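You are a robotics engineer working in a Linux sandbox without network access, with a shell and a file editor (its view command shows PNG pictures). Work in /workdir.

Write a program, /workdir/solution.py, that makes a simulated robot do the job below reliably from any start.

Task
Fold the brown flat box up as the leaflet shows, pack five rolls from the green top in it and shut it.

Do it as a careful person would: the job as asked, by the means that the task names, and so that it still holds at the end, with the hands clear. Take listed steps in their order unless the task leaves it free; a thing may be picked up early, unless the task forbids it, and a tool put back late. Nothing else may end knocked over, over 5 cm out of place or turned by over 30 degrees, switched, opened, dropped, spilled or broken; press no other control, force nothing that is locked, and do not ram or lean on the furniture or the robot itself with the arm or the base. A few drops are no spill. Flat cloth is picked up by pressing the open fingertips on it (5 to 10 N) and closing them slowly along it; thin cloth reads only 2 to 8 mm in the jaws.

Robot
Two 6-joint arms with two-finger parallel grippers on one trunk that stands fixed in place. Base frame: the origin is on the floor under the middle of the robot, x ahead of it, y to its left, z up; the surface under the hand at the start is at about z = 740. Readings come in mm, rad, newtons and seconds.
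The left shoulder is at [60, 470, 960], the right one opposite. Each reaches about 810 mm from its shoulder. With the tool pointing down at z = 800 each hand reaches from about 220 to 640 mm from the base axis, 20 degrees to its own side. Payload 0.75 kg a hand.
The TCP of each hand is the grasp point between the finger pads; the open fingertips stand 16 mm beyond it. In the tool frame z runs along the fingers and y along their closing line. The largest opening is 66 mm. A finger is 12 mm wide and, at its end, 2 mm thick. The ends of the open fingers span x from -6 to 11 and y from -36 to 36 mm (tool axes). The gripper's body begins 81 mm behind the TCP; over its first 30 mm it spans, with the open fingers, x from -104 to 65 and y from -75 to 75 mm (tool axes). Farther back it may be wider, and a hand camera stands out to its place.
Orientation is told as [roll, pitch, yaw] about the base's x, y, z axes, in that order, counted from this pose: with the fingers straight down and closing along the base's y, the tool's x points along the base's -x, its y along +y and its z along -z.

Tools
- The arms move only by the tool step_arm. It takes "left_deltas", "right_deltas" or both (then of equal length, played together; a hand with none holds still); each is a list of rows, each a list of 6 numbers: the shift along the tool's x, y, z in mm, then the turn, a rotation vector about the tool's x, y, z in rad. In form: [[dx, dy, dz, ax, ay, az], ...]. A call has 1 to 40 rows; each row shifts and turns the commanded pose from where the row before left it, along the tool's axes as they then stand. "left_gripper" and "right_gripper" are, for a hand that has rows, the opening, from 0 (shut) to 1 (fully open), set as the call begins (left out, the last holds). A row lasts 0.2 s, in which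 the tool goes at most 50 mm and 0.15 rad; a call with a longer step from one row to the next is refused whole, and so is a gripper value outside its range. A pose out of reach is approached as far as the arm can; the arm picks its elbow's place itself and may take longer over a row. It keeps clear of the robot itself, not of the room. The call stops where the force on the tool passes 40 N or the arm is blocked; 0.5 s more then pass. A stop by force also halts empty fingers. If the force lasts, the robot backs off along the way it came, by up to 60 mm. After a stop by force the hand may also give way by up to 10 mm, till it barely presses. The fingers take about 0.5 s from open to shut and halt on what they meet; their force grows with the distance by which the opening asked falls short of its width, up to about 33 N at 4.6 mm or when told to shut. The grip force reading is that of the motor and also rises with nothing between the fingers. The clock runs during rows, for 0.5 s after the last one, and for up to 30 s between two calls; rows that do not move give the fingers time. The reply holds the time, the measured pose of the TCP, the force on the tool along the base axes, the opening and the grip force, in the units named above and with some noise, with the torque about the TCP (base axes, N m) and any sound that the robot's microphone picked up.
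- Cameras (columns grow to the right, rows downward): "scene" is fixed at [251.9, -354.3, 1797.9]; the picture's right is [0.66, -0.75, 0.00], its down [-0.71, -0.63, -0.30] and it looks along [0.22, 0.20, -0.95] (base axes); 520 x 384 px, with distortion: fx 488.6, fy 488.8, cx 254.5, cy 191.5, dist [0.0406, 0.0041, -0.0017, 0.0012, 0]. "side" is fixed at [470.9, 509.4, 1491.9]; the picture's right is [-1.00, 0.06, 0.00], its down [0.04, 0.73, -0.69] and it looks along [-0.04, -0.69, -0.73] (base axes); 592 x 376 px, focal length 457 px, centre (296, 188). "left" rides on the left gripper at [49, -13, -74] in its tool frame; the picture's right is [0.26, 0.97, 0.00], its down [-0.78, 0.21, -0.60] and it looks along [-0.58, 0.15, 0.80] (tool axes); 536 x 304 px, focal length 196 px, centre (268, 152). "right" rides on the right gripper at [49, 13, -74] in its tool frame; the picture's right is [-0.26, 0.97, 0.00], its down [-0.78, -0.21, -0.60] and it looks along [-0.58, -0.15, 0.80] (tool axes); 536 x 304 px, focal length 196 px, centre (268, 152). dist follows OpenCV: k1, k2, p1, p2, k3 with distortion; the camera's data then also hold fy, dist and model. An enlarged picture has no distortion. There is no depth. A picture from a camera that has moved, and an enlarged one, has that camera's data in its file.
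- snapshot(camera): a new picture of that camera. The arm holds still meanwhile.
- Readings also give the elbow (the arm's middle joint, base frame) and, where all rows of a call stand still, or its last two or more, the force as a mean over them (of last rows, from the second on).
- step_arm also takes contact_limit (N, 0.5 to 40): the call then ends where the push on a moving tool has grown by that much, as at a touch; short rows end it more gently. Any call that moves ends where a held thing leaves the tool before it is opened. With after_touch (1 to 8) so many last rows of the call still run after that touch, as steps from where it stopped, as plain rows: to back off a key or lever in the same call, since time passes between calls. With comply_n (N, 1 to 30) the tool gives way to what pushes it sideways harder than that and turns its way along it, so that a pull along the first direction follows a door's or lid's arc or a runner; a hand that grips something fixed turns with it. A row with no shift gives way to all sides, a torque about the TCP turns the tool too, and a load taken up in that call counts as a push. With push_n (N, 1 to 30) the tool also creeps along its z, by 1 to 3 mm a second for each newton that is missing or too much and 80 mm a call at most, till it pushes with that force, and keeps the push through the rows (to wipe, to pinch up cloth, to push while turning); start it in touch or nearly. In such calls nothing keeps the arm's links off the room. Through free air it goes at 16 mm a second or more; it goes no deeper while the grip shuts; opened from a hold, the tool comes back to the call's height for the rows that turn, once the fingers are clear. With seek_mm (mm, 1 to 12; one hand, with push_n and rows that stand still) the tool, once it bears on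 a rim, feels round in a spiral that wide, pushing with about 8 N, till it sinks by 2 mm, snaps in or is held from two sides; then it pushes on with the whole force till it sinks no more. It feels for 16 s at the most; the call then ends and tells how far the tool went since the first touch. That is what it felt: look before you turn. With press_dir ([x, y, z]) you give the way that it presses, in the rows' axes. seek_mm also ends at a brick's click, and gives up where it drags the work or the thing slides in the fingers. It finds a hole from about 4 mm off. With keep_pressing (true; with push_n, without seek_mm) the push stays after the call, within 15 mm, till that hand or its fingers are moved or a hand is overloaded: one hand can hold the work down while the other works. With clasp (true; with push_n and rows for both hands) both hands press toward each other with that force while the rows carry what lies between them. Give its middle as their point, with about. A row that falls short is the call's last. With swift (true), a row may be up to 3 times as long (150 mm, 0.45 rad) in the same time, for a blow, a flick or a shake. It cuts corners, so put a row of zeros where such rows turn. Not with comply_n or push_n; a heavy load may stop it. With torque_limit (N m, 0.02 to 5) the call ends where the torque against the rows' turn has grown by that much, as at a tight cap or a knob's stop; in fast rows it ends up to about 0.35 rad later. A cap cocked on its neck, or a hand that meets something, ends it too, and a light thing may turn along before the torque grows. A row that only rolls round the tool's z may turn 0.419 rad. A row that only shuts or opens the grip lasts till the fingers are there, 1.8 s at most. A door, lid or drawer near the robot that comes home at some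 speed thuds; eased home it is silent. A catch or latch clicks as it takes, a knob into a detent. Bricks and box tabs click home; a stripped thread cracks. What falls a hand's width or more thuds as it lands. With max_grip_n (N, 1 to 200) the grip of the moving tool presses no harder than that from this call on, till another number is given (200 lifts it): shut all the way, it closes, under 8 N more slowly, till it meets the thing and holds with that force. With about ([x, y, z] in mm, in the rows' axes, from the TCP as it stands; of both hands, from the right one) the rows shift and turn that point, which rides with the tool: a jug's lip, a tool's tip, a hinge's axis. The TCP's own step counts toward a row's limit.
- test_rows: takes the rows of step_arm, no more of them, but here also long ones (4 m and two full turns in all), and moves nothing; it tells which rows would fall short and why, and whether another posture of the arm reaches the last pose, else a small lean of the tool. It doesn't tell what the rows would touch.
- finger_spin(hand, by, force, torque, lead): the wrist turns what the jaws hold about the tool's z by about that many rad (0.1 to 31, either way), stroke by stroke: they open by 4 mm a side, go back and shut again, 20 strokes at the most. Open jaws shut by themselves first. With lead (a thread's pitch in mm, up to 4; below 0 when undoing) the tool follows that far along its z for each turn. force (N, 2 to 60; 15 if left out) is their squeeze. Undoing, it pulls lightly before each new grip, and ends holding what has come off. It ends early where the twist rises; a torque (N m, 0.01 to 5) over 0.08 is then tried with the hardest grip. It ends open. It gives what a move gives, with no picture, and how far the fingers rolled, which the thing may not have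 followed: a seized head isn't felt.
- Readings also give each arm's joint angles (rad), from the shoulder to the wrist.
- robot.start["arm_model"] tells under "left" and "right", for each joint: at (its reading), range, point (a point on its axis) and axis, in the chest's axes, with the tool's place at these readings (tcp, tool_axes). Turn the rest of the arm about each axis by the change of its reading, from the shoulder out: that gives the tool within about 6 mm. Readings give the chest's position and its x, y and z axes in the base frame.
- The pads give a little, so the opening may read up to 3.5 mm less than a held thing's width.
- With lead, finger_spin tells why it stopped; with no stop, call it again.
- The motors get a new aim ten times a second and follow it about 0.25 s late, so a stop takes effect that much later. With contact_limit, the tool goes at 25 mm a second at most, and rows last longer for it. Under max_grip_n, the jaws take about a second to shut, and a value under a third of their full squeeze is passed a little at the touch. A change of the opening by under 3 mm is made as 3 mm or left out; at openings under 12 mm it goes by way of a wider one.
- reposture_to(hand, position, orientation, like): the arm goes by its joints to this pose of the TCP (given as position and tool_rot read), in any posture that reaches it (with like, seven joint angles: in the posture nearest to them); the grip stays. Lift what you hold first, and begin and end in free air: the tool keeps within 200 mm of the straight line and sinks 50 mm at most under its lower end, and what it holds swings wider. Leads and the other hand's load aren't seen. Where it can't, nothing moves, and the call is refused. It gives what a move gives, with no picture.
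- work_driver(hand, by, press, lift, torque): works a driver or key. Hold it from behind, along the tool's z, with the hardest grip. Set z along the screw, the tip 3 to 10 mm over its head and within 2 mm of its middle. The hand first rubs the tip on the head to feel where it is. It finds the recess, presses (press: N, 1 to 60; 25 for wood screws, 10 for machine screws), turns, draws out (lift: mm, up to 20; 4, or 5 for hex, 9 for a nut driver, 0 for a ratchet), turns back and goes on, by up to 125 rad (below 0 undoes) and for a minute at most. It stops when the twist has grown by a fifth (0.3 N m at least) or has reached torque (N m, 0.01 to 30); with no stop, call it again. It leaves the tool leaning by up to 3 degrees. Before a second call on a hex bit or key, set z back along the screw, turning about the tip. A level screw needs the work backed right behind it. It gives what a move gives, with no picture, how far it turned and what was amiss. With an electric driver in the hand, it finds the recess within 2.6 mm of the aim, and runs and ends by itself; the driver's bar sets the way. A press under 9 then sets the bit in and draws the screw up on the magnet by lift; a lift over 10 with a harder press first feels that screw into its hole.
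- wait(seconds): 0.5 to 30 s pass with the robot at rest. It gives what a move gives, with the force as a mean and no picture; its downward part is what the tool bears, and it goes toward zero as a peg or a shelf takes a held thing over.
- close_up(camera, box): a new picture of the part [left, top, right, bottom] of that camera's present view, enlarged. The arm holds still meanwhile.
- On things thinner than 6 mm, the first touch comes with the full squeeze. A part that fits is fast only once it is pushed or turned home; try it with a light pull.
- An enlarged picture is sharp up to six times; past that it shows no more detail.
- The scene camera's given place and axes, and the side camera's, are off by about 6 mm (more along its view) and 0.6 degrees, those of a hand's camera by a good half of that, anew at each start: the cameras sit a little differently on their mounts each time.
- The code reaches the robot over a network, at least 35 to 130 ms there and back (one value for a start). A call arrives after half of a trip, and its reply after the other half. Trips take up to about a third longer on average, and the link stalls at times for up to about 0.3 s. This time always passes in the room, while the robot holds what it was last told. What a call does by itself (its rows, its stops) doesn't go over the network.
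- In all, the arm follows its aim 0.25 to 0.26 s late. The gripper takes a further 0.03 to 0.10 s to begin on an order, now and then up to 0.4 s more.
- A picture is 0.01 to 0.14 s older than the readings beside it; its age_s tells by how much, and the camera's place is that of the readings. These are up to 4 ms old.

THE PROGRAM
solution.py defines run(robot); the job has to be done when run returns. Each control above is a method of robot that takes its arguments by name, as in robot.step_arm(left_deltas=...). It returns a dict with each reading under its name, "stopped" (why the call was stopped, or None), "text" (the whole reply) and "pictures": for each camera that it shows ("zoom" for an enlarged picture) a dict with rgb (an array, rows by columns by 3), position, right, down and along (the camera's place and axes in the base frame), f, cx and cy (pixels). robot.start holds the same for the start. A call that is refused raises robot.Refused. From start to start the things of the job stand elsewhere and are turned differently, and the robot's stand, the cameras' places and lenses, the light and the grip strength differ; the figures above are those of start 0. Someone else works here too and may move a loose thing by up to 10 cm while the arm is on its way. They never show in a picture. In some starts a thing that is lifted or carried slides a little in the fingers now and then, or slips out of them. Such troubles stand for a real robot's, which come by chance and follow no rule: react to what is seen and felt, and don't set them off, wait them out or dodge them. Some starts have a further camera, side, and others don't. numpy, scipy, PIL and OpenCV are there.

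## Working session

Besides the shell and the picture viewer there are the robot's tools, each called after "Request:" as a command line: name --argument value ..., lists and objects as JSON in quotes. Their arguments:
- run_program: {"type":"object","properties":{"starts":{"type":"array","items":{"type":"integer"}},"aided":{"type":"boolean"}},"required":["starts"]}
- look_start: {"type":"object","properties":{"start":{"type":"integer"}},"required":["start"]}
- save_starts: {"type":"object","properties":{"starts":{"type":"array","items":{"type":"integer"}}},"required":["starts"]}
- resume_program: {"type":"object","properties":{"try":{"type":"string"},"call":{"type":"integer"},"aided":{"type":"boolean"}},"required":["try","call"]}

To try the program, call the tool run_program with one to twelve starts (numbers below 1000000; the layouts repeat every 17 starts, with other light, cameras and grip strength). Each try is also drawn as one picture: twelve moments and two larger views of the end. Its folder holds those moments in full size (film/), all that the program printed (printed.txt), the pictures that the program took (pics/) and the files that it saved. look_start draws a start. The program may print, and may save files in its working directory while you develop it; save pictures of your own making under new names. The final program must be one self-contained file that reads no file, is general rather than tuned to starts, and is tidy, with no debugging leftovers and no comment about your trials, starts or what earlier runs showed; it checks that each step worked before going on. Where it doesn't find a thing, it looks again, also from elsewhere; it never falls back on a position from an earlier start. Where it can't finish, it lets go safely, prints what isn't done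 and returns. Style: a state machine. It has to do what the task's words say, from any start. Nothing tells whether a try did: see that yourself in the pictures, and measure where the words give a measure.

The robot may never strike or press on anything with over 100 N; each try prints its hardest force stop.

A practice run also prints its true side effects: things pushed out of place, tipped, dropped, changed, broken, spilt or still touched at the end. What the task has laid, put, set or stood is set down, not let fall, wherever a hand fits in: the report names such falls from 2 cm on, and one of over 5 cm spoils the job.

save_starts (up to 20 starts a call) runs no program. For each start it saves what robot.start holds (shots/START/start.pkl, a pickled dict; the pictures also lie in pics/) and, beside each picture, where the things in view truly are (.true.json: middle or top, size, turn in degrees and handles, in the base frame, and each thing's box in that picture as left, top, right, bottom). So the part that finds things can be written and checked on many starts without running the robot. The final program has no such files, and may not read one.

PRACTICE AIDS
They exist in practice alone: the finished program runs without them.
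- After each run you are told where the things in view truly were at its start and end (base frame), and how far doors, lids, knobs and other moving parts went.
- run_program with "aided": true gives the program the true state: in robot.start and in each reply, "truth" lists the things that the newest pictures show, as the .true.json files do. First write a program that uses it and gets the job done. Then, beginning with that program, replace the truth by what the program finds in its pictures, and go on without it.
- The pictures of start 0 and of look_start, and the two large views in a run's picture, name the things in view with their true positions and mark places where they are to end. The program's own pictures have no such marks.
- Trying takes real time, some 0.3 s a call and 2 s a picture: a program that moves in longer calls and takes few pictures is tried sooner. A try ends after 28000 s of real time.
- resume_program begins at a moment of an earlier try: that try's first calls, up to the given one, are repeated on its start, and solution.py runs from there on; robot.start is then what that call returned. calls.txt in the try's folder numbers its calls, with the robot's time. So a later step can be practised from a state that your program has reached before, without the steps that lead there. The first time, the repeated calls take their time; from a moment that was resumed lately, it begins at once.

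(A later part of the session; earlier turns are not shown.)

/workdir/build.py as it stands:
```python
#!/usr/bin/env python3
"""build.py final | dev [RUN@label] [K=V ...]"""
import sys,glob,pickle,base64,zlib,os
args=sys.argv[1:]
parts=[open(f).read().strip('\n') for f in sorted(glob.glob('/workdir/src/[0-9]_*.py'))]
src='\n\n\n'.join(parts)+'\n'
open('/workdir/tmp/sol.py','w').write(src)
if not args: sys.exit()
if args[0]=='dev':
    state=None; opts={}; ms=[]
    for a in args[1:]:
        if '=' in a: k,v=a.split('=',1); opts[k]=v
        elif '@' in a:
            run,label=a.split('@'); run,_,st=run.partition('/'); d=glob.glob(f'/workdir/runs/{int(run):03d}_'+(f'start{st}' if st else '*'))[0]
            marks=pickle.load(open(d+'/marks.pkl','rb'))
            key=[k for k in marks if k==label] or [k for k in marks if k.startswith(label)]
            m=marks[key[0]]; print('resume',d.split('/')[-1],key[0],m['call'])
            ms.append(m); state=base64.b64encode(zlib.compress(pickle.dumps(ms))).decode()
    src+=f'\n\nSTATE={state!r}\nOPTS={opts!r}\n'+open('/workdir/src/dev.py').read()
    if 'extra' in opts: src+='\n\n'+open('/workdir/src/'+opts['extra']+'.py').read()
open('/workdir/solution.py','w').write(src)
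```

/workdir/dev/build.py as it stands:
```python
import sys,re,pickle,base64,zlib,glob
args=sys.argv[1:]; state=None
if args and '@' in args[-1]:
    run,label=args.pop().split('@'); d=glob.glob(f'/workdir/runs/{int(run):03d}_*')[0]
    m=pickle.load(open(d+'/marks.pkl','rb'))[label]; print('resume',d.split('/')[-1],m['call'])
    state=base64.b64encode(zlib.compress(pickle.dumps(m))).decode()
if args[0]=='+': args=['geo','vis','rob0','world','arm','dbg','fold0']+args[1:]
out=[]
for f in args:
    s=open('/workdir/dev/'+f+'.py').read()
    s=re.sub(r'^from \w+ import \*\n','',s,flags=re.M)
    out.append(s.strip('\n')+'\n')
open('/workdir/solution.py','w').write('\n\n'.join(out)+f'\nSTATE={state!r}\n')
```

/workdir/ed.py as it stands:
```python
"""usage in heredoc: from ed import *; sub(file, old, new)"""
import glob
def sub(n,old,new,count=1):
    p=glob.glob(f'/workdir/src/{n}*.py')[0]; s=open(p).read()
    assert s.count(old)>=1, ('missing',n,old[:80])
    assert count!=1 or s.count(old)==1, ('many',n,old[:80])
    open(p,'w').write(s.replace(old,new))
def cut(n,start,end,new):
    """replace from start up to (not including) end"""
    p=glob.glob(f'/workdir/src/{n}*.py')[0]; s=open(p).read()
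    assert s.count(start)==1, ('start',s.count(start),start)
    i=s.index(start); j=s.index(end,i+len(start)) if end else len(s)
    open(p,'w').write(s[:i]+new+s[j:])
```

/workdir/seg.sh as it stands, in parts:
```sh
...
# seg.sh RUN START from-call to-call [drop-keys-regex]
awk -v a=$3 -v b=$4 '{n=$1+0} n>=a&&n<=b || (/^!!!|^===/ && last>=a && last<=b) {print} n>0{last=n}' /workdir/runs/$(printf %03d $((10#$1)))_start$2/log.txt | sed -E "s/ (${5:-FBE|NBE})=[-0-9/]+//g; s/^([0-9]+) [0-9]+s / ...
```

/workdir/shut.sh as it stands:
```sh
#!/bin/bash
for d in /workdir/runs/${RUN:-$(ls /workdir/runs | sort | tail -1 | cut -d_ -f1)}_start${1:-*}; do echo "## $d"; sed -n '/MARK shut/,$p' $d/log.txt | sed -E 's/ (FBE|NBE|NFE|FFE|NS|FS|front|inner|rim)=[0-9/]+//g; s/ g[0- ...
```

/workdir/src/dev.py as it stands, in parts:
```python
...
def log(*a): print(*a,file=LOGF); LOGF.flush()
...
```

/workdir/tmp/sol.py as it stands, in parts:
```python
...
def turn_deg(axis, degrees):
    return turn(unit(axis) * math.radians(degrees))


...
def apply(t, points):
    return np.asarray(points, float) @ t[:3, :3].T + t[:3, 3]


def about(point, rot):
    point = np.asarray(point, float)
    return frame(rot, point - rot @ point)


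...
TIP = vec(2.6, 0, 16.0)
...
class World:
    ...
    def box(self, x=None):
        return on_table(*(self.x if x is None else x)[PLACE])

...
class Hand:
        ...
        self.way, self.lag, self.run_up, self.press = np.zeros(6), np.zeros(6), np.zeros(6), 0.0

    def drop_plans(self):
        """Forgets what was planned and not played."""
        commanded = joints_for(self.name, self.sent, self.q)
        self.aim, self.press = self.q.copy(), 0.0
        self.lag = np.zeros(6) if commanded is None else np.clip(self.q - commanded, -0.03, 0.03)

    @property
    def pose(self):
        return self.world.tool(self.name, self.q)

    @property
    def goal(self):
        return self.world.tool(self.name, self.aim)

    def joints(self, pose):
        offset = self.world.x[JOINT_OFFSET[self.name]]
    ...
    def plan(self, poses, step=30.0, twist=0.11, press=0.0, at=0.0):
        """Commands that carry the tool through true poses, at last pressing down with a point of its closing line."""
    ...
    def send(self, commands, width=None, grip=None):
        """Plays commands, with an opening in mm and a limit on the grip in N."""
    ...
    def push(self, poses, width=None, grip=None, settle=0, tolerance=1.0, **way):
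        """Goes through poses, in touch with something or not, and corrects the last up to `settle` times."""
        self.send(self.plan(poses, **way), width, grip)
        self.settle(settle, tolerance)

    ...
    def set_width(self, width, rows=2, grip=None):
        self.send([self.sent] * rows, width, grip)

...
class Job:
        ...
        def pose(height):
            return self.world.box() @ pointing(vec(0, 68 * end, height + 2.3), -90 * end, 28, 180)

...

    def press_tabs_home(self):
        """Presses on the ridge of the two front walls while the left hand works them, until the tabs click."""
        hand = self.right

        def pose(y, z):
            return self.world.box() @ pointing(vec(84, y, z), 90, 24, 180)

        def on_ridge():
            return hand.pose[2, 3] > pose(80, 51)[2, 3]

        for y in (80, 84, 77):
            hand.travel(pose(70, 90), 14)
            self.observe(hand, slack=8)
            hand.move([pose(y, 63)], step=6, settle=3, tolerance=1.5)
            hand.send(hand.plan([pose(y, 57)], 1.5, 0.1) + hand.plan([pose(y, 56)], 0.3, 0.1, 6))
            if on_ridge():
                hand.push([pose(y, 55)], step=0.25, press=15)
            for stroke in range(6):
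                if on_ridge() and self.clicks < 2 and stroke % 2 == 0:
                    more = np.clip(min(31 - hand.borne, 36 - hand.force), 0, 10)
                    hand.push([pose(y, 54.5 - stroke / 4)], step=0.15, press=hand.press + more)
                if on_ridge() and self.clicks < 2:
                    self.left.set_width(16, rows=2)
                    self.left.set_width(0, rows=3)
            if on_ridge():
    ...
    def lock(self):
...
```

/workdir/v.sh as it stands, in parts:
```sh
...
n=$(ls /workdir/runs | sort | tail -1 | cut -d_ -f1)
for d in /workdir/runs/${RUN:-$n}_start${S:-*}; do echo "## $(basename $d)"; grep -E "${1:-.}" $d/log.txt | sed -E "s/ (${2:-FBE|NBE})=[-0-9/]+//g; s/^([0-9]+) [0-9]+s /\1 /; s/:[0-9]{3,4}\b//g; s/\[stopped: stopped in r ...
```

```bash
cd /workdir; for s in 1 2 4 6 15 14 0 8 10; do echo "## $s"; awk '/MARK lock/{f=1} f{print} /SETBACK lock|MARK lid_flaps/{if(f)exit}' runs/098_start$s/log.txt | grep -E "press_tabs|squeeze|stop;" | sed -E 's/ (FBE|NBE|NFE|FFE|NS|FS)=[-0-9/]+//g; s/^([0-9]+) [0-9]+s /\1 /; s/:[0-9]{4}//; s/press_tabs_home/P/; s/stop; stopped in row.*forces before/STOP/; s/\[stopped.*//; s/ clash [0-9.]+ [0-9.]+s//; s/front=9[01] //' | cut -c1-125 | tail -n 11; done
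```

```text
## 1
483 P R9 tip 84,72,103 miss -0,2,13 w14 g0 F-7,-7,2 | inner=109 rim=71 box 390 -78 -1 
484 SEE right P ok box 397 -82 -1.1 err [ 7.3 -4.4 -0.1] rim=65/71
485 P R5 tip 87,83,77 miss 3,3,14 w14 g0 F-11,-10,1 | inner=109 rim=71 box 390 -78 -1 UP 743 0 
486 P R1 tip 85,81,66 miss 1,1,3 w14 g0 F-16,-14,2 | inner=109 rim=71 box 390 -78 -1 UP 743 0 
487 P R1 tip 84,81,65 miss 0,1,2 w14 g0 F3,2,4 | inner=109 rim=71 box 390 -78 0 UP 743 0 
488 P R1 tip 84,81,62 miss -0,1,-1 w14 g0 F5,5,5 | inner=109 rim=71 box 390 -78 0 UP 743 0 
489 P R8 tip 87,78,60 miss 3,-2,4 w14 g0 F10,10,11 | inner=109 rim=71 box 390 -78 0 UP 743 1 
490 P R4 tip 87,77,59 miss 3,-3,4 w14 g0 F-3,5,18 | inner=108 rim=72 box 390 -77 -1 UP 743 1 
   STOP ([3.6, -9.4, -7.3], [-3.1, 5.0, 18.3]) after [-1.9, 4.1, -0.2] [-9.4, -7.2, -0.2]
491 P R4 tip 86,75,59 miss 2,-5,5 w14 g0 F-9,-7,-0 | inner=102 rim=78 box 389 -79 -1 UP 743 1 
!!! SETBACK lock stopped in row 4 (right hand): the force on the tool passed its limit at 40 N (the readings are from after t
## 2
445 squeeze L3 tip -53,80,15 miss -3,2,-4 w8 g33 F1,-3,-1 | inner=110 rim=70 box 393 -84 -1 UP 743 0 
446 P R8 tip 86,72,102 miss 2,2,12 w14 g0 F0,-1,4 | inner=110 rim=70 box 394 -84 0 UP 744 0 
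447 SEE right P ok box 388 -87 -0.3 err [-6.  -3.2 -0.3] rim=66/70
448 P R6 tip 86,81,70 miss 2,1,7 w14 g0 F4,3,4 | inner=110 rim=70 box 394 -85 0 UP 745 0 
449 P R1 tip 85,81,65 miss 1,1,2 w14 g0 F0,1,4 | inner=110 rim=70 box 394 -85 0 UP 745 0 
450 P R1 tip 85,81,64 miss 1,1,1 w14 g0 F8,7,5 | inner=110 rim=70 box 394 -85 0 UP 745 0 
451 P R8 tip 86,80,59 miss 2,-0,3 w14 g0 F11,10,12 | inner=110 rim=70 box 395 -84 0 UP 745 1 
452 P R4 tip 86,79,59 miss 2,-1,4 w14 g0 F9,14,18 | inner=110 rim=70 box 395 -84 0 UP 744 2 
   STOP ([1.7, -2.2, -8.7], [9.4, 13.9, 18.5]) after [0.4, -0.9, 0.2] [-10.6, -9.7, -0.5]
453 P R4 tip 85,77,60 miss 1,-3,5 w14 g0 F-11,-10,-0 | inner=108 rim=72 box 394 -85 0 UP 744 2 
!!! SETBACK lock stopped in row 4 (right hand): the force on the tool passed its limit at 40 N (the readings are from after t
## 4
417 P R8 tip 86,71,102 miss 2,1,12 w14 g0 F-7,-8,3 | inner=109 rim=72 box 396 -81 0 UP 745 1 
418 SEE right P ok box 389 -82 0.3 err [-7.4 -0.6  0.3] rim=67/72
419 P R6 tip 88,83,73 miss 4,3,10 w14 g0 F4,2,4 | inner=108 rim=72 box 396 -81 0 UP 746 0 
420 P R1 tip 83,81,65 miss -1,1,2 w14 g0 F-3,-4,4 | inner=108 rim=72 box 396 -81 0 UP 746 0 
421 P R1 tip 83,81,65 miss -1,1,2 w14 g0 F-2,-2,5 | inner=108 rim=72 box 396 -82 0 UP 746 0 
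422 P R1 tip 83,81,65 miss -1,1,2 w14 g0 F-3,-2,6 | inner=108 rim=72 box 395 -82 0 UP 746 0 
423 P R8 tip 87,79,60 miss 3,-1,4 w14 g0 F5,8,11 | inner=108 rim=72 box 393 -83 -1 UP 745 2 
424 P R4 tip 86,79,59 miss 2,-1,4 w13 g0 F6,12,19 | inner=109 rim=71 box 393 -83 -2 UP 745 2 
   STOP ([1.7, -2.5, -5.9], [6.0, 11.9, 19.2]) after [-0.7, 1.8, -0.2] [5.0, 4.8, 3.2]
425 P R4 tip 85,78,61 miss 1,-2,6 w14 g0 F5,5,3 | inner=108 rim=72 box 391 -84 -2 UP 745 2 
!!! SETBACK lock stopped in row 4 (right hand): the force on the tool passed its limit at 40 N (the readings are from after t
## 6
404 squeeze L3 tip -52,78,21 miss -2,-0,1 w8 g32 F5,-10,-4 | inner=110 rim=70 box 391 -76 -1 UP 743 1 
405 P R8 tip 85,72,99 miss 1,2,9 w14 g0 F-14,-12,1 | inner=109 rim=71 box 390 -76 -1 UP 743 1 
406 SEE right P ok box 387 -78 -1.2 err [-2.7 -2.  -0.2] rim=64/71
407 P R6 tip 87,82,74 miss 3,2,11 w14 g0 F-1,-1,4 | inner=109 rim=71 box 390 -76 -1 UP 743 1 
408 P R1 tip 85,81,65 miss 1,1,2 w14 g0 F-8,-8,2 | inner=109 rim=71 box 390 -76 -1 UP 743 1 
409 P R1 tip 84,80,62 miss -0,-0,-1 w14 g0 F5,5,4 | inner=109 rim=71 box 390 -76 -1 UP 743 1 
410 P R8 tip 89,76,59 miss 5,-4,3 w14 g0 F11,11,12 | inner=109 rim=71 box 389 -76 -1 UP 743 1 
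411 P R4 tip 89,75,58 miss 5,-5,3 w14 g0 F10,14,19 | inner=109 rim=72 box 389 -76 -2 UP 743 1 
   STOP ([3.0, -5.3, -5.6], [9.9, 13.9, 19.2]) after [-0.9, 2.3, 0.0] [-4.7, -5.9, -0.1]
412 P R4 tip 89,73,59 miss 5,-7,4 w14 g0 F-5,-6,-0 | inner=106 rim=74 box 388 -76 -2 UP 743 1 
!!! SETBACK lock stopped in row 4 (right hand): the force on the tool passed its limit at 40 N (the readings are from after t
## 15
430 P R8 tip 84,71,98 miss 0,1,8 w14 g0 F-10,-10,1 | inner=109 rim=71 box 389 -80 -1 UP 748 0 
431 SEE right P ok box 403 -82 -0.5 err [14.1 -2.   0.5] rim=65/71
432 P R5 tip 88,85,74 miss 4,5,11 w14 g0 F-5,-7,2 | inner=109 rim=71 box 389 -80 -1 UP 748 0 
433 P R1 tip 87,84,70 miss 3,4,7 w14 g0 F1,0,3 | inner=109 rim=71 box 389 -81 -1 UP 749 0 
434 P R1 tip 85,81,65 miss 1,1,2 w14 g0 F5,4,4 | inner=109 rim=71 box 387 -82 -1 UP 748 1 
435 P R1 tip 84,80,64 miss 0,-0,1 w13 g0 F5,6,4 | inner=109 rim=71 box 385 -83 -2 UP 748 1 
436 P R8 tip 87,79,59 miss 3,-1,3 w14 g0 F-1,1,11 | inner=109 rim=71 box 385 -83 -2 UP 748 3 
437 P R4 tip 86,78,59 miss 2,-2,4 w13 g0 F8,12,21 | inner=109 rim=71 box 385 -83 -2 UP 747 3 
   STOP ([1.6, -6.9, -7.6], [8.1, 11.8, 20.7]) after [-4.8, 7.6, 0.0] [-8.7, -7.1, 0.7]
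438 P R4 tip 86,77,60 miss 2,-3,5 w14 g0 F-9,-7,1 | inner=108 rim=72 box 384 -84 -3 UP 748 3 
!!! SETBACK lock stopped in row 4 (right hand): the force on the tool passed its limit at 40 N (the readings are from after t
## 14
458 P R8 tip 86,72,100 miss 2,2,10 w14 g0 F-7,-7,4 | inner=109 rim=71 box 388 -78 -1 UP 744 0 
459 SEE right P ok box 395 -83 -0.6 err [ 7.3 -4.6  0.4] rim=66/71
460 P R5 tip 89,83,73 miss 5,3,10 w14 g0 F-14,-13,3 | inner=109 rim=71 box 388 -78 0 UP 745 1 
461 P R1 tip 89,84,72 miss 5,4,9 w14 g0 F4,3,4 | inner=109 rim=71 box 388 -78 0 UP 745 1 
462 P R1 tip 83,81,65 miss -1,1,2 w14 g0 F0,1,3 | inner=109 rim=71 box 389 -78 0 UP 745 1 
463 P R1 tip 82,81,64 miss -2,1,1 w14 g0 F-1,-0,4 | inner=109 rim=71 box 389 -79 0 UP 745 1 
464 P R8 tip 87,80,60 miss 3,0,4 w14 g1 F-2,1,10 | inner=109 rim=71 box 388 -79 -1 UP 745 2 
465 P R4 tip 86,79,60 miss 2,-1,5 w14 g0 F-9,-0,17 | inner=110 rim=70 box 387 -79 -1 UP 744 1 
   STOP ([3.5, -7.2, -8.3], [-9.5, -0.2, 17.2]) after [-1.0, 2.6, -0.6] [-7.5, -6.1, 0.7]
466 P R4 tip 86,78,61 miss 2,-2,6 w14 g0 F-7,-6,1 | inner=109 rim=71 box 386 -80 -2 UP 745 1 
!!! SETBACK lock stopped in row 4 (right hand): the force on the tool passed its limit at 40 N (the readings are from after t
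## 0
457 P R5 tip 87,83,73 miss 3,3,10 w14 g0 F-14,-13,2 | inner=111 rim=69 box 390 -81 -1 UP 747 0 
458 P R1 tip 86,83,65 miss 2,3,2 w14 g0 F-6,-6,4 | inner=111 rim=69 box 391 -81 -1 UP 747 0 
459 P R1 tip 86,84,75 miss 2,4,12 w14 g0 F15,14,-4 | inner=111 rim=69 box 390 -82 -1 UP 748 0 
460 P R1 tip 84,80,68 miss -0,0,5 w14 g0 F0,2,4 | inner=111 rim=69 box 391 -82 -1 UP 748 0 
461 P R8 tip 87,79,60 miss 3,-1,4 w14 g0 F-12,-8,10 | inner=111 rim=69 box 390 -82 -1 UP 747 3 
462 P R4 tip 87,78,59 miss 3,-2,4 w14 g0 F15,19,19 | inner=111 rim=69 box 389 -82 -2 UP 747 3 
463 P R4 tip 87,77,59 miss 3,-3,4 w13 g0 F-3,6,25 | inner=110 rim=70 box 389 -83 -2 UP 747 3 
464 P L2 tip -52,77,21 miss -1,-1,2 w16 g0 F2,-1,-4 | inner=93 rim=87 box 391 -85 -2 [heard: click, click]
465 P L3 tip -52,77,21 miss -1,-2,2 w9 g33 F4,-9,-1 | inner=92 rim=89 box 390 -84 -3 
466 P R5 tip 88,83,93 miss 4,3,18 w14 g0 F1,2,-8 | inner=92 rim=89 box 392 -84 -2 
467 P R3 tip 88,23,126 miss 4,3,16 w14 g0 F13,11,-4 | inner=92 rim=89 box 392 -84 -1 
## 8
472 P R6 tip 83,78,60 miss -1,-2,-3 w14 g0 F2,2,5 | inner=111 rim=69 box 383 -77 -1 UP 743 0 
473 P R1 tip 85,81,67 miss 1,1,4 w14 g0 F12,12,-4 | inner=111 rim=69 box 383 -77 -1 UP 743 0 
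474 P R1 tip 84,81,64 miss -0,1,1 w14 g0 F-10,-12,2 | inner=111 rim=69 box 383 -77 -1 UP 743 0 
475 P R1 tip 83,80,63 miss -1,-0,-0 w14 g0 F-12,-13,2 | inner=111 rim=69 box 383 -77 0 UP 743 0 
476 P R8 tip 84,81,59 miss -0,1,3 w14 g0 F-6,-4,14 | inner=111 rim=69 box 383 -77 0 UP 743 1 
477 P R4 tip 83,80,59 miss -1,0,4 w13 g0 F5,11,25 | inner=111 rim=69 box 383 -76 0 UP 743 1 
478 P R4 tip 83,80,59 miss -1,-0,4 w13 g0 F8,15,30 | inner=109 rim=71 box 383 -76 -1 UP 743 1 
479 P L2 tip -37,78,20 miss -0,2,1 w16 g0 F3,-7,-4 | inner=89 rim=90 box 382 -79 -1 [heard: click, click]
480 P L3 tip -37,78,20 miss -0,1,1 w9 g33 F4,-7,-1 | inner=89 rim=91 box 381 -78 -2 
481 P R5 tip 84,81,77 miss -0,1,2 w14 g0 F-0,0,-7 | inner=89 rim=92 box 381 -78 -1 
482 P R3 tip 84,21,111 miss -0,1,1 w14 g0 F12,11,-4 | inner=89 rim=92 box 382 -78 -1 
## 10
452 P R4 tip 84,80,61 miss 0,-0,6 w14 g0 F4,11,22 | inner=120 rim=59 box 393 -86 -1 
453 P R4 tip 84,79,60 miss -0,-1,6 w13 g0 F1,12,27 | inner=120 rim=60 box 393 -86 -2 
454 P L2 tip -49,78,24 miss 0,-4,5 w16 g1 F-1,1,-1 | inner=104 rim=69 box 392 -87 -2 
455 P L3 tip -49,78,24 miss 0,-3,5 w9 g33 F2,-7,2 | inner=109 rim=69 box 391 -87 -3 
456 P L2 tip -50,78,24 miss -0,-4,5 w16 g0 F-3,9,-1 | inner=110 rim=69 box 391 -87 -3 
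457 P L3 tip -50,78,24 miss -0,-4,5 w8 g33 F2,-7,-0 | inner=110 rim=70 box 392 -87 -2 
458 P R4 tip 84,76,59 miss 0,-4,5 w13 g0 F-1,10,34 | inner=110 rim=70 box 392 -87 -3 
459 P L2 tip -50,78,24 miss -0,-4,4 w16 g0 F-2,3,-1 | inner=98 rim=81 box 392 -89 -2 [heard: click, click]
460 P L3 tip -50,78,24 miss -0,-4,4 w8 g33 F-3,8,-0 | inner=97 rim=84 box 391 -88 -3 
461 P R5 tip 88,86,91 miss 4,6,16 w14 g0 F-2,-2,-7 | inner=97 rim=84 box 391 -89 -3 
462 P R3 tip 87,21,124 miss 3,1,14 w14 g0 F16,12,-1 | inner=97 rim=84 box 391 -89 -3 
```

```bash
cd /workdir; for s in 1 2 4 6 15 14; do echo "## $s"; awk '/SETBACK lock/{f=1} f{print; n++} n>5{exit}' runs/098_start$s/log.txt | tail -n +2 | sed -E 's/ (FBE|NBE|NFE|FFE|NS|FS)=[-0-9/]+//g; s/^([0-9]+) [0-9]+s /\1 /; s/:[0-9]{4}//; s/\[stopped.*//; s/ clash [0-9.]+ [0-9.]+s//' | cut -c1-135; grep -m2 click runs/098_start$s/log.txt | cut -c1-60; done; grep -h "SEE" runs/098_start2/log.txt | awk '$1>453' | head -8 | cut -c1-200
```

```text
## 1
493 let_go L2 tip -54,77,18 miss 0,0,-0 w30 g0 F1,-2,-0 | front=90 inner=99 rim=80 box 389 -78 -1 
494 let_go L5 tip -84,75,95 miss -3,-2,6 w30 g0 F6,-17,-4 | front=90 inner=99 rim=80 box 389 -78 -1 [heard: click, click]
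495 let_go R2 tip 87,74,59 miss 1,-0,-0 w29 g0 F-0,-2,6 | front=90 inner=99 rim=80 box 384 -80 -1 
496 let_go R6 tip 84,49,130 miss 1,1,1 w30 g0 F14,14,-2 | front=90 inner=99 rim=80 box 383 -81 -1 
497 park L16 tip -111,508,243 miss -0,-3,-1 w66 g0 F11,-2,2 | front=90 inner=99 rim=80 box 383 -81 -1 
494 797s let_go:1903 L5 tip -84,75,95 miss -3,-2,6 w30 g0 F6
## 2
455 let_go L2 tip -42,78,19 miss 0,0,-0 w30 g0 F2,-5,1 | front=90 inner=103 rim=76 box 394 -85 0 
456 let_go L5 tip -73,77,94 miss -3,-1,5 w30 g0 F5,-13,-4 | front=90 inner=101 rim=78 box 394 -85 0 
457 let_go R2 tip 85,76,58 miss 0,-1,-2 w30 g0 F-1,-2,6 | front=90 inner=99 rim=80 box 391 -85 0 [heard: click, click]
458 let_go R5 tip 81,48,128 miss -2,-1,0 w30 g0 F15,14,-2 | front=90 inner=99 rim=80 box 390 -86 0 
459 park L16 tip -91,512,243 miss 2,-5,-1 w66 g0 F9,-3,1 | front=90 inner=99 rim=80 box 390 -86 0 
457 719s let_go:1902 R2 tip 85,76,58 miss 0,-1,-2 w30 g0 F-1
## 4
427 let_go L2 tip -43,77,21 miss -0,0,-0 w30 g0 F2,-5,-0 | front=90 inner=103 rim=76 box 392 -84 -2 
428 let_go L5 tip -75,75,98 miss -3,-3,7 w30 g0 F7,-16,-5 | front=90 inner=101 rim=78 box 392 -84 -2 
429 let_go R2 tip 86,78,59 miss 1,-0,-1 w29 g0 F-1,-2,6 | front=90 inner=99 rim=80 box 386 -85 -2 
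430 let_go R5 tip 81,51,130 miss -1,0,0 w30 g0 F14,14,-3 | front=90 inner=99 rim=80 box 384 -89 -1 [heard: click, click]
431 park L16 tip -89,508,243 miss -0,-4,-1 w66 g0 F12,-4,0 | front=90 inner=99 rim=80 box 384 -89 -1 
430 709s let_go:1903 R5 tip 81,51,130 miss -1,0,0 w30 g0 F14
## 6
414 let_go L2 tip -44,78,21 miss 0,-0,-0 w30 g0 F-0,2,0 | front=90 inner=102 rim=78 box 389 -76 -2 
415 let_go L5 tip -70,76,97 miss 1,-2,7 w30 g0 F5,-11,-5 | front=90 inner=99 rim=80 box 389 -76 -2 
416 let_go R2 tip 90,73,58 miss 1,-0,-1 w29 g0 F-0,-1,6 | front=90 inner=98 rim=81 box 384 -77 -1 [heard: click, click]
417 let_go R6 tip 87,46,132 miss 1,-1,4 w30 g0 F13,12,-3 | front=90 inner=98 rim=81 box 384 -77 -1 
418 park L16 tip -101,503,242 miss -1,-3,-2 w66 g0 F11,-3,2 | front=90 inner=98 rim=81 box 384 -77 -1 
416 687s let_go:1902 R2 tip 90,73,58 miss 1,-0,-1 w29 g0 F-0
## 15
440 let_go L2 tip -52,75,21 miss 1,-0,0 w30 g0 F4,-9,0 | front=90 inner=103 rim=76 box 386 -83 -3 
441 let_go L6 tip -82,73,97 miss -2,-3,6 w30 g0 F7,-15,-4 | front=90 inner=101 rim=78 box 386 -83 -3 
442 let_go R2 tip 87,77,59 miss 1,-1,-1 w29 g0 F-1,-1,7 | front=90 inner=99 rim=80 box 380 -85 -3 [heard: click, click]
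443 let_go R5 tip 82,49,130 miss -1,-1,1 w30 g0 F16,13,-3 | front=90 inner=99 rim=80 box 378 -87 -3 
444 park L16 tip -112,508,243 miss -2,-3,-1 w66 g0 F10,-4,2 | front=90 inner=99 rim=80 box 378 -87 -3 
442 729s let_go:1902 R2 tip 87,77,59 miss 1,-1,-1 w29 g0 F-1
## 14
468 let_go L2 tip -49,78,25 miss 0,0,-0 w30 g0 F-0,1,-0 | front=90 inner=109 rim=70 box 387 -80 -2 
469 let_go L5 tip -80,75,100 miss -3,-4,6 w30 g0 F6,-15,-4 | front=90 inner=109 rim=70 box 387 -80 -2 
470 let_go R2 tip 87,78,60 miss 1,-0,-0 w29 g0 F-0,-2,7 | front=90 inner=108 rim=70 box 381 -82 -1 
471 let_go R6 tip 84,51,132 miss 1,0,2 w30 g0 F15,15,-3 | front=90 inner=108 rim=70 box 379 -86 -1 
472 park L16 tip -104,508,241 miss -1,-4,-3 w66 g0 F9,-3,1 | front=90 inner=108 rim=70 box 379 -86 -1 
461 SEE scene locate:1242 ok clash 0.00 0.3s box 384 -90 -0.3 err [-6.  -3.7 -0.3] 
462 SEE scene recover:1913 ok clash 0.00 1.8s box 384 -89 -0.2 err [-6.1 -3.3 -0.2] 
470 SEE left look_at_front:1443 ok clash 0.01 1.1s box 384 -88 -0.1 err [-5.5 -1.7 -0.1] front=90/90 rim=81/80 inner=98/99 NBE=91/88
497 SEE right roll_lip_over:1506 FAIL clash 1.00 0.0s box 384 -88 -0.1 err [-67.5  26.3 -11.1] rim=62/80 inner=20/99
497 SEE right roll_lip_over:1506 FAIL clash 1.00 0.0s box 384 -88 -0.1 err [-67.5  26.3 -11.1] rim=62/80 inner=20/99
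504 SEE scene locate:1242 ok clash 0.00 0.2s box 447 -118 10.8 err [-5.4 -3.6 -0.2] 
505 SEE scene recover:1913 ok clash 0.00 1.1s box 446 -118 10.8 err [-5.7 -3.5 -0.2] 
507 SEE right bring:1358 ok clash 0.01 0.1s box 446 -118 10.8 err [-6.1 -3.8 -0.2] rim=77/80 NBE=91/88
```

```bash
cd /workdir; awk '/def push_lip_down/{f=1} f{print} /def check_front/{exit}' src_082/6_job.py | tail -42; for s in 3 9 12; do grep -B3 -m1 "click, click\|heard: click" runs/082_start$s/log.txt | sed -E 's/ (FBE|NBE|NFE|FFE|NS|FS)=[-0-9/]+//g; s/^([0-9]+) [0-9]+s /\1 /; s/:[0-9]{4}//' | cut -c1-140; done
```

```text
    def push_lip_down(self):
        """Leads the inner wall down to the front wall. At last the jaws are rolled, to lift its tabs over the base."""
        hand = self.left
        across = Across(hand, "front", -35)
        for fold, roll, r, press in ((92, -25, 38, 4), (112, -20, 40, 5), (130, -12, 43, 5), (145, -3, 47, 5),
                                     (154, 6, 51, 5), (160, 14, 52, 4), (180, 14, 52, 3)):
            point = lip_point(90, fold, r) + 3 * xz(roll) * np.clip((150 - fold) / 40, 0, 1)
            top = vec(HALF, 0, WALL) - point
            width = max(top[0] / cos(roll), top @ xz(roll - PAD_SLOPE))
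            pose = across.inner(point, roll, width, np.interp(roll, (-20, 6), (-10, -22)))
            hand.push([pose], width if fold < 180 else 0, FULL_GRIP, step=4, twist=0.06, press=press,
                      at=-across.side * width / 2 * (fold < 150))
        hand.set_width(0, rows=3)
        if hand.width > 21:
            raise Setback("the inner wall does not come to the front wall")

    def click_tabs(self, along):
        """Squeezes the two front walls together and rocks them until the tabs have clicked into the base."""
        hand = self.left
        across = Across(hand, "front", along, -22)

        def pose(width, height, roll):
            return across.middle(vec(-3.5, 0, height), roll, width)

        if hand.clicks < 2:
            hand.set_width(36, grip=FULL_GRIP)
            hand.move([pose(36, 22, -6)], step=15, settle=1)
            hand.set_width(0, rows=3)
        for roll in (0, 5, 10, 15, 18):
            if hand.clicks < 2:
                hand.push([pose(10, 22, roll)], twist=0.03, press=4)
        hand.push([pose(10, 22, 0)], press=2)
        hand.set_width(40)
        hand.move([pose(40, 80, 0)])

    def check_front(self):
417 click_tabs L2 tip -42,77,15 miss -7,-4,4 w36 g0 F4,-9,1 | front=90 inner=101 rim=78 box 395 -90 0 
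418 click_tabs L4 tip -45,81,17 miss -5,3,-6 w36 g0 F7,-16,-6 | front=90 inner=101 rim=78 box 395 -90 0 
419 click_tabs L1 tip -44,79,20 miss -4,1,-3 w36 g0 F2,-6,-5 | front=90 inner=101 rim=78 box 395 -90 0 
420 click_tabs L3 tip -43,79,22 miss -3,0,-2 w8 g33 F1,-1,1 | back=-3 front=90 inner=99 rim=82 box 396 -88 0 UP 748 4 [heard: click, click]
429 click_tabs L2 tip -41,77,14 miss -6,-5,3 w36 g0 F-0,3,0 | front=90 inner=102 rim=77 box 392 -92 -2 
430 click_tabs L4 tip -47,79,17 miss -7,1,-6 w36 g0 F8,-16,-7 | front=90 inner=102 rim=77 box 390 -90 -2 
431 click_tabs L1 tip -44,78,20 miss -4,0,-4 w36 g0 F-2,3,-6 | front=90 inner=102 rim=77 box 390 -90 -2 
432 click_tabs L3 tip -43,78,21 miss -3,-0,-2 w9 g23 F-1,3,-0 | front=90 inner=100 rim=81 box 391 -90 -1 UP 747 3 [heard: click, click]
468 click_tabs L4 tip -48,83,10 miss -8,4,-13 w8 g33 F-5,14,4 | front=90 inner=108 rim=72 box 384 -74 1 
469 click_tabs L3 tip -49,81,10 miss -9,3,-14 w8 g33 F-5,14,6 | front=90 inner=104 rim=76 box 384 -76 1 
470 click_tabs L3 tip -48,79,13 miss -8,1,-10 w9 g33 F-3,16,8 | front=90 inner=101 rim=79 box 384 -78 0 UP 744 1 
471 click_tabs L3 tip -46,76,20 miss -6,-2,-3 w10 g34 F-4,18,13 | front=90 inner=100 rim=80 box 385 -81 -1 UP 747 4 [heard: click, click]
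```

```bash
cd /workdir; python3 - <<'E'
from ed import *
cut(6,'''            if on_ridge():
                hand.push([pose(y, 55)], step=0.25, press=15)''','''            if on_ridge():
                hand.send(hand.plan([pose(y, 57)], 1, 0.1)''','''            for z, press in ((55, 15), (54.7, 19), (54.4, 22)):
                if on_ridge() and self.clicks < 2:
                    with contextlib.suppress(Setback):
                        hand.push([pose(y, z)], step=0.15, press=press)
                if on_ridge() and self.clicks < 2:
                    self.work_walls()
''')
sub(6,'''    @property
    def clicks(self):''','''    def work_walls(self):
        """Rolls the jaws that hold the two front walls, which drags the inner one down, and eases them once."""
        hand, held = self.left, self.left.goal
        for roll in (6, 12, 0):
            if self.clicks < 2 or roll == 0:
                hand.push([about(apply(held, TIP), turn_deg(self.world.box()[:3, 0], roll)) @ held], twist=0.03, press=4)
        if self.clicks < 2:
            hand.set_width(16, rows=2)
            hand.set_width(0, rows=3)

    @property
    def clicks(self):''')
E
grep -h "MARK lock" runs/098_start{1,2,4,6,14,15}/log.txt | awk '{print $3}' | tr '\n' ' '; ./build.py dev 098/1@lock 098/2@lock 098/4@lock 098/6@lock 098/14@lock 098/15@lock truth=0 stop=lid_flaps setbacks=0
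```

```text
lock.463 lock.426 lock.405 lock.568 lock.696 lock.393 lock.440 lock.566 lock.412 resume 098_start1 lock.463 463
resume 098_start2 lock.426 426
resume 098_start4 lock.405 405
resume 098_start6 lock.393 393
resume 098_start14 lock.440 440
resume 098_start15 lock.412 412
```

Request:
resume_program --try "098_start14" --call 440 --aided true

```text
start 14: the program ran to its end; ended at 742 s after 35 calls; force stops 0; side effects: none; picture: runs/099_start14/film.png
truly, at the start (base frame, mm): brown flat box middle [433.0, -153.0, 741.0], turned 178.0 degrees; roll middle [395.0, 122.0, 750.0], turned -10.0 degrees; brown flat box inside top [433.0, -155.0, 743.0], turned 178.0 degrees; roll middle [313.0, 135.0, 750.0], turned -79.0 degrees; roll middle [551.0, 142.0, 750.0], turned 119.0 degrees; roll middle [476.0, 227.0, 750.0], turned 94.0 degrees; roll middle [361.0, 245.0, 750.0], turned -70.0 degrees; brown flat box right front ear middle [305.0, -40.0, 741.0], turned to -0.0 degrees (shut 90.0, open 0.0); brown flat box front wall middle [438.0, -45.0, 741.0], turned to -0.0 degrees (shut 90.0, open 0.0); brown flat box right side middle [300.0, -148.0, 741.0], turned to 0.0 degrees (shut 90.0, open 0.0); brown flat box wall top middle [439.0, -15.0, 741.0], turned to -0.0 degrees (shut 90.0, open 0.0); brown flat box inner wall middle [440.0, 14.0, 741.0], turned to -0.0 degrees (shut 90.0, open 0.0); brown flat box right back ear middle [296.0, -255.0, 741.0], turned to 0.0 degrees (shut 90.0, open 0.0); brown flat box back wall middle [429.0, -261.0, 741.0], turned to -0.0 degrees (shut 90.0, open 0.0); brown flat box left front ear middle [570.0, -51.0, 741.0], turned to -0.0 degrees (shut 90.0, open 0.0); brown flat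 box left side middle [566.0, -158.0, 741.0], turned to 0.0 degrees (shut 90.0, open 0.0)
truly, at the end (base frame, mm): brown flat box middle [386.0, -77.0, 742.0], turned 179.0 degrees; roll middle [280.0, 213.0, 750.0], turned 104.0 degrees; brown flat box inside top [386.0, -79.0, 743.0], turned 179.0 degrees; roll middle [409.0, 201.0, 750.0], turned -58.0 degrees; roll middle [537.0, 214.0, 750.0], turned 8.0 degrees; roll middle [476.0, 227.0, 750.0], turned 94.0 degrees; roll middle [361.0, 245.0, 750.0], turned -70.0 degrees; brown flat box wall top middle [388.0, 1.0, 795.0], turned to 81.4 degrees (shut 90.0, open 0.0); brown flat box left side middle [493.0, -80.0, 768.0], turned to 88.9 degrees (shut 90.0, open 0.0); brown flat box front wall middle [388.0, 5.0, 768.0], turned to 89.5 degrees (shut 90.0, open 0.0); brown flat box right front ear middle [310.0, 3.0, 769.0], turned to 89.6 degrees (shut 90.0, open 0.0); brown flat box inner wall middle [388.0, -2.0, 769.0], turned to 97.7 degrees (shut 90.0, open 0.0); brown flat box left front ear middle [465.0, -1.0, 769.0], turned to 89.6 degrees (shut 90.0, open 0.0); brown flat box left back ear middle [462.0, -158.0, 769.0], turned to 88.6 degrees (shut 90.0, open 0.0); brown flat box right side middle [279.0, -75.0, 768.0], turned to 88.9 degrees (shut 90.0, open 0.0); brown flat box back wall middle [383.0, -185.0, 742.0], turned to -0.2 degrees (shut 90.0, open 0.0)
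truly, parts that move: brown flat box right front ear turns from 90 (shut) to 0 (open) degrees: -0 at the start, -9.5 to 165.1 on the way, 89.6 at the end; brown flat box front wall turns from 90 (shut) to 0 (open) degrees: -0 at the start, -0.3 to 90.6 on the way, 89.5 at the end; brown flat box right side turns from 90 (shut) to 0 (open) degrees: 0 at the start, 0 to 139.3 on the way, 88.9 at the end; brown flat box wall top turns from 90 (shut) to 0 (open) degrees: -0 at the start, -0.1 to 98.6 on the way, 81.4 at the end; brown flat box inner wall turns from 90 (shut) to 0 (open) degrees: -0 at the start, -1.3 to 110.4 on the way, 97.7 at the end; brown flat box right back ear turns from 90 (shut) to 0 (open) degrees: 0 at the start, -9.5 to 168.6 on the way, 86.9 at the end; brown flat box back wall turns from 90 (shut) to 0 (open) degrees: -0 at the start, -0.5 to 2.3 on the way, -0.2 at the end; brown flat box left front ear turns from 90 (shut) to 0 (open) degrees: -0 at the start, -23.6 to 170.8 on the way, 89.6 at the end
```

Request:
resume_program --try "098_start1" --call 463 --aided true

```text
start 1: the program ran to its end; ended at 784 s after 22 calls; force stops 0; side effects: band box front is still touched; band box inner is still touched; picture: runs/100_start1/film.png
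truly, at the start (base frame, mm): brown flat box middle [531.0, -317.0, 741.0], turned 179.0 degrees; roll middle [351.0, 13.0, 750.0], turned -102.0 degrees; brown flat box inside top [531.0, -319.0, 743.0], turned 179.0 degrees; roll middle [556.0, 134.0, 750.0], turned 54.0 degrees; roll middle [578.0, -17.0, 750.0], turned 122.0 degrees; roll middle [490.0, -44.0, 750.0], turned -22.0 degrees; roll middle [433.0, 121.0, 750.0], turned -58.0 degrees; brown flat box right side middle [398.0, -314.0, 741.0], turned to 0.0 degrees (shut 90.0, open 0.0); brown flat box right front ear middle [401.0, -207.0, 741.0], turned to -0.0 degrees (shut 90.0, open 0.0); brown flat box front wall middle [534.0, -209.0, 741.0], turned to -0.0 degrees (shut 90.0, open 0.0); brown flat box right back ear middle [396.0, -422.0, 741.0], turned to 0.0 degrees (shut 90.0, open 0.0); brown flat box back wall middle [529.0, -425.0, 741.0], turned to -0.0 degrees (shut 90.0, open 0.0); brown flat box wall top middle [534.0, -179.0, 741.0], turned to -0.0 degrees (shut 90.0, open 0.0); brown flat box inner wall middle [535.0, -150.0, 741.0], turned to -0.0 degrees (shut 90.0, open 0.0); brown flat box left side middle [665.0, -320.0, 741.0], turned to 0.0 degrees (shut 90.0, open 0.0); brown flat box left front ear middle [667.0, -212.0, 741.0], turned to -0.0 degrees (shut 90.0, open 0.0)
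truly, at the end (base frame, mm): brown flat box middle [388.0, -78.0, 742.0], turned 179.0 degrees; roll middle [330.0, 212.0, 750.0], turned 45.0 degrees; brown flat box inside top [388.0, -79.0, 743.0], turned 179.0 degrees; roll middle [397.0, 214.0, 750.0], turned -52.0 degrees; roll middle [461.0, 214.0, 750.0], turned -77.0 degrees; roll middle [525.0, 215.0, 750.0], turned 162.0 degrees; roll middle [591.0, 214.0, 750.0], turned 0.0 degrees; brown flat box right front ear middle [312.0, 2.0, 769.0], turned to 89.6 degrees (shut 90.0, open 0.0); brown flat box inner wall middle [389.0, -2.0, 771.0], turned to 108.9 degrees (shut 90.0, open 0.0); brown flat box front wall middle [389.0, 4.0, 768.0], turned to 89.9 degrees (shut 90.0, open 0.0); brown flat box wall top middle [389.0, 1.0, 796.0], turned to 71.2 degrees (shut 90.0, open 0.0); brown flat box left front ear middle [467.0, 0.0, 769.0], turned to 89.6 degrees (shut 90.0, open 0.0); brown flat box right side middle [281.0, -76.0, 769.0], turned to 88.5 degrees (shut 90.0, open 0.0); brown flat box left side middle [496.0, -79.0, 769.0], turned to 88.4 degrees (shut 90.0, open 0.0); brown flat box right back ear middle [310.0, -155.0, 770.0], turned to 89.1 degrees (shut 90.0, open 0.0); brown flat box left back ear middle [465.0, -158.0, 769.0], turned to 88.6 degrees (shut 90.0, open 0.0)
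truly, parts that move: brown flat box right side turns from 90 (shut) to 0 (open) degrees: 0 at the start, 0 to 141.9 on the way, 88.5 at the end; brown flat box right front ear turns from 90 (shut) to 0 (open) degrees: -0 at the start, -15.6 to 172 on the way, 89.6 at the end; brown flat box front wall turns from 90 (shut) to 0 (open) degrees: -0 at the start, -0.2 to 90.6 on the way, 89.9 at the end; brown flat box right back ear turns from 90 (shut) to 0 (open) degrees: 0 at the start, -15.4 to 171.6 on the way, 89.1 at the end; brown flat box back wall turns from 90 (shut) to 0 (open) degrees: -0 at the start, -0.2 to 2 on the way, 0.1 at the end; brown flat box wall top turns from 90 (shut) to 0 (open) degrees: -0 at the start, -0 to 98.4 on the way, 71.2 at the end; brown flat box inner wall turns from 90 (shut) to 0 (open) degrees: -0 at the start, -1.2 to 110.4 on the way, 108.9 at the end; brown flat box left side turns from 90 (shut) to 0 (open) degrees: 0 at the start, 0 to 142.3 on the way, 88.4 at the end
```

```bash
cd /workdir; cat > lock.sh <<'E'
#!/bin/bash
# lock.sh dirs... : the lock state's log
for d in "$@"; do echo "## $d"; awk '/MARK lock/{f=1} f{print} /MARK lid_flaps/{if(f)exit}' $d/log.txt | grep -E "${G:-press_tabs|work_walls|SETBACK|stop;}" | sed -E 's/ (FBE|NBE|NFE|FFE|NS|FS)=[-0-9/]+//g; s/^([0-9]+) [0-9]+s /\1 /; s/:[0-9]{4}//; s/press_tabs_home/P/; s/work_walls/W/; s/stop; stopped in row.*forces before/STOP/; s/\[stopped.*//; s/ clash [0-9.]+ [0-9.]+s//; s/front=9[01] //' | cut -c1-125 | tail -n ${N:-14}; done
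E
chmod +x lock.sh; ./lock.sh runs/099* runs/100*
```

```text
## runs/099_start14
   STOP ([-4.0, 11.9, 11.2], [1.7, 1.3, -6.4]) after [0.4, -0.7, 0.3] [0.7, 0.1, -0.3]
458 P R8 tip 85,72,100 miss 1,2,10 w14 g0 F-6,-6,2 | inner=109 rim=71 box 389 -77 -1 UP 744 0 
459 SEE right P ok box 395 -81 -0.8 err [ 6.  -4.1  0.2] rim=66/71
460 P R5 tip 89,83,73 miss 5,3,10 w14 g0 F-14,-14,3 | inner=109 rim=71 box 389 -77 -1 UP 745 1 
461 P R1 tip 87,84,68 miss 3,4,5 w14 g0 F2,2,4 | inner=109 rim=71 box 389 -77 -1 UP 746 1 
462 P R1 tip 83,82,64 miss -1,2,1 w14 g0 F2,3,3 | inner=109 rim=71 box 389 -77 -1 UP 746 1 
463 P R1 tip 85,81,67 miss 1,1,4 w14 g0 F-15,-10,1 | inner=109 rim=71 box 389 -77 -1 UP 746 1 
464 P R8 tip 89,79,60 miss 5,-1,4 w14 g0 F9,11,11 | inner=109 rim=71 box 387 -79 -2 UP 745 2 
465 P R7 tip 89,77,60 miss 5,-3,5 w14 g0 F4,10,19 | inner=110 rim=70 box 386 -79 -2 UP 745 2 
466 W L4 tip -51,78,17 miss -2,-2,-2 w9 g33 F-6,18,11 | inner=102 rim=78 box 386 -79 -2 
467 W L4 tip -51,76,18 miss -2,-5,-2 w12 g34 F-9,26,9 | inner=99 rim=82 box 387 -83 -2 [heard: click, click]
468 W L7 tip -51,78,17 miss -2,-2,-2 w9 g33 F14,-21,-2 | inner=99 rim=82 box 385 -79 -3 
469 P R4 tip 90,83,93 miss 6,3,18 w14 g0 F3,3,-6 | inner=99 rim=82 box 385 -78 -2 
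470 P R3 tip 89,23,125 miss 5,3,15 w14 g0 F16,12,-2 | inner=99 rim=82 box 385 -78 -2 
## runs/100_start1
   STOP ([-6.1, 12.0, 9.1], [1.7, 1.1, -6.9]) after [-1.1, 4.5, 1.3] [1.8, 1.3, -0.5]
   STOP ([-5.2, 13.2, 10.5], [1.6, 0.8, 0.4]) after [-0.5, 2.3, 1.8] [-5.8, -4.2, -0.9]
483 P R9 tip 83,71,102 miss -1,1,12 w14 g0 F-14,-13,1 | inner=109 rim=71 box 388 -78 -1 
484 SEE right P FAIL box 398 -82 -0.3 err [ 9.9 -4.2  0.7]
484 SEE right P FAIL box 398 -82 -0.3 err [ 9.9 -4.2  0.7]
!!! SETBACK lock the box does not look as expected observe <- P:1553 <- lock:1778
```

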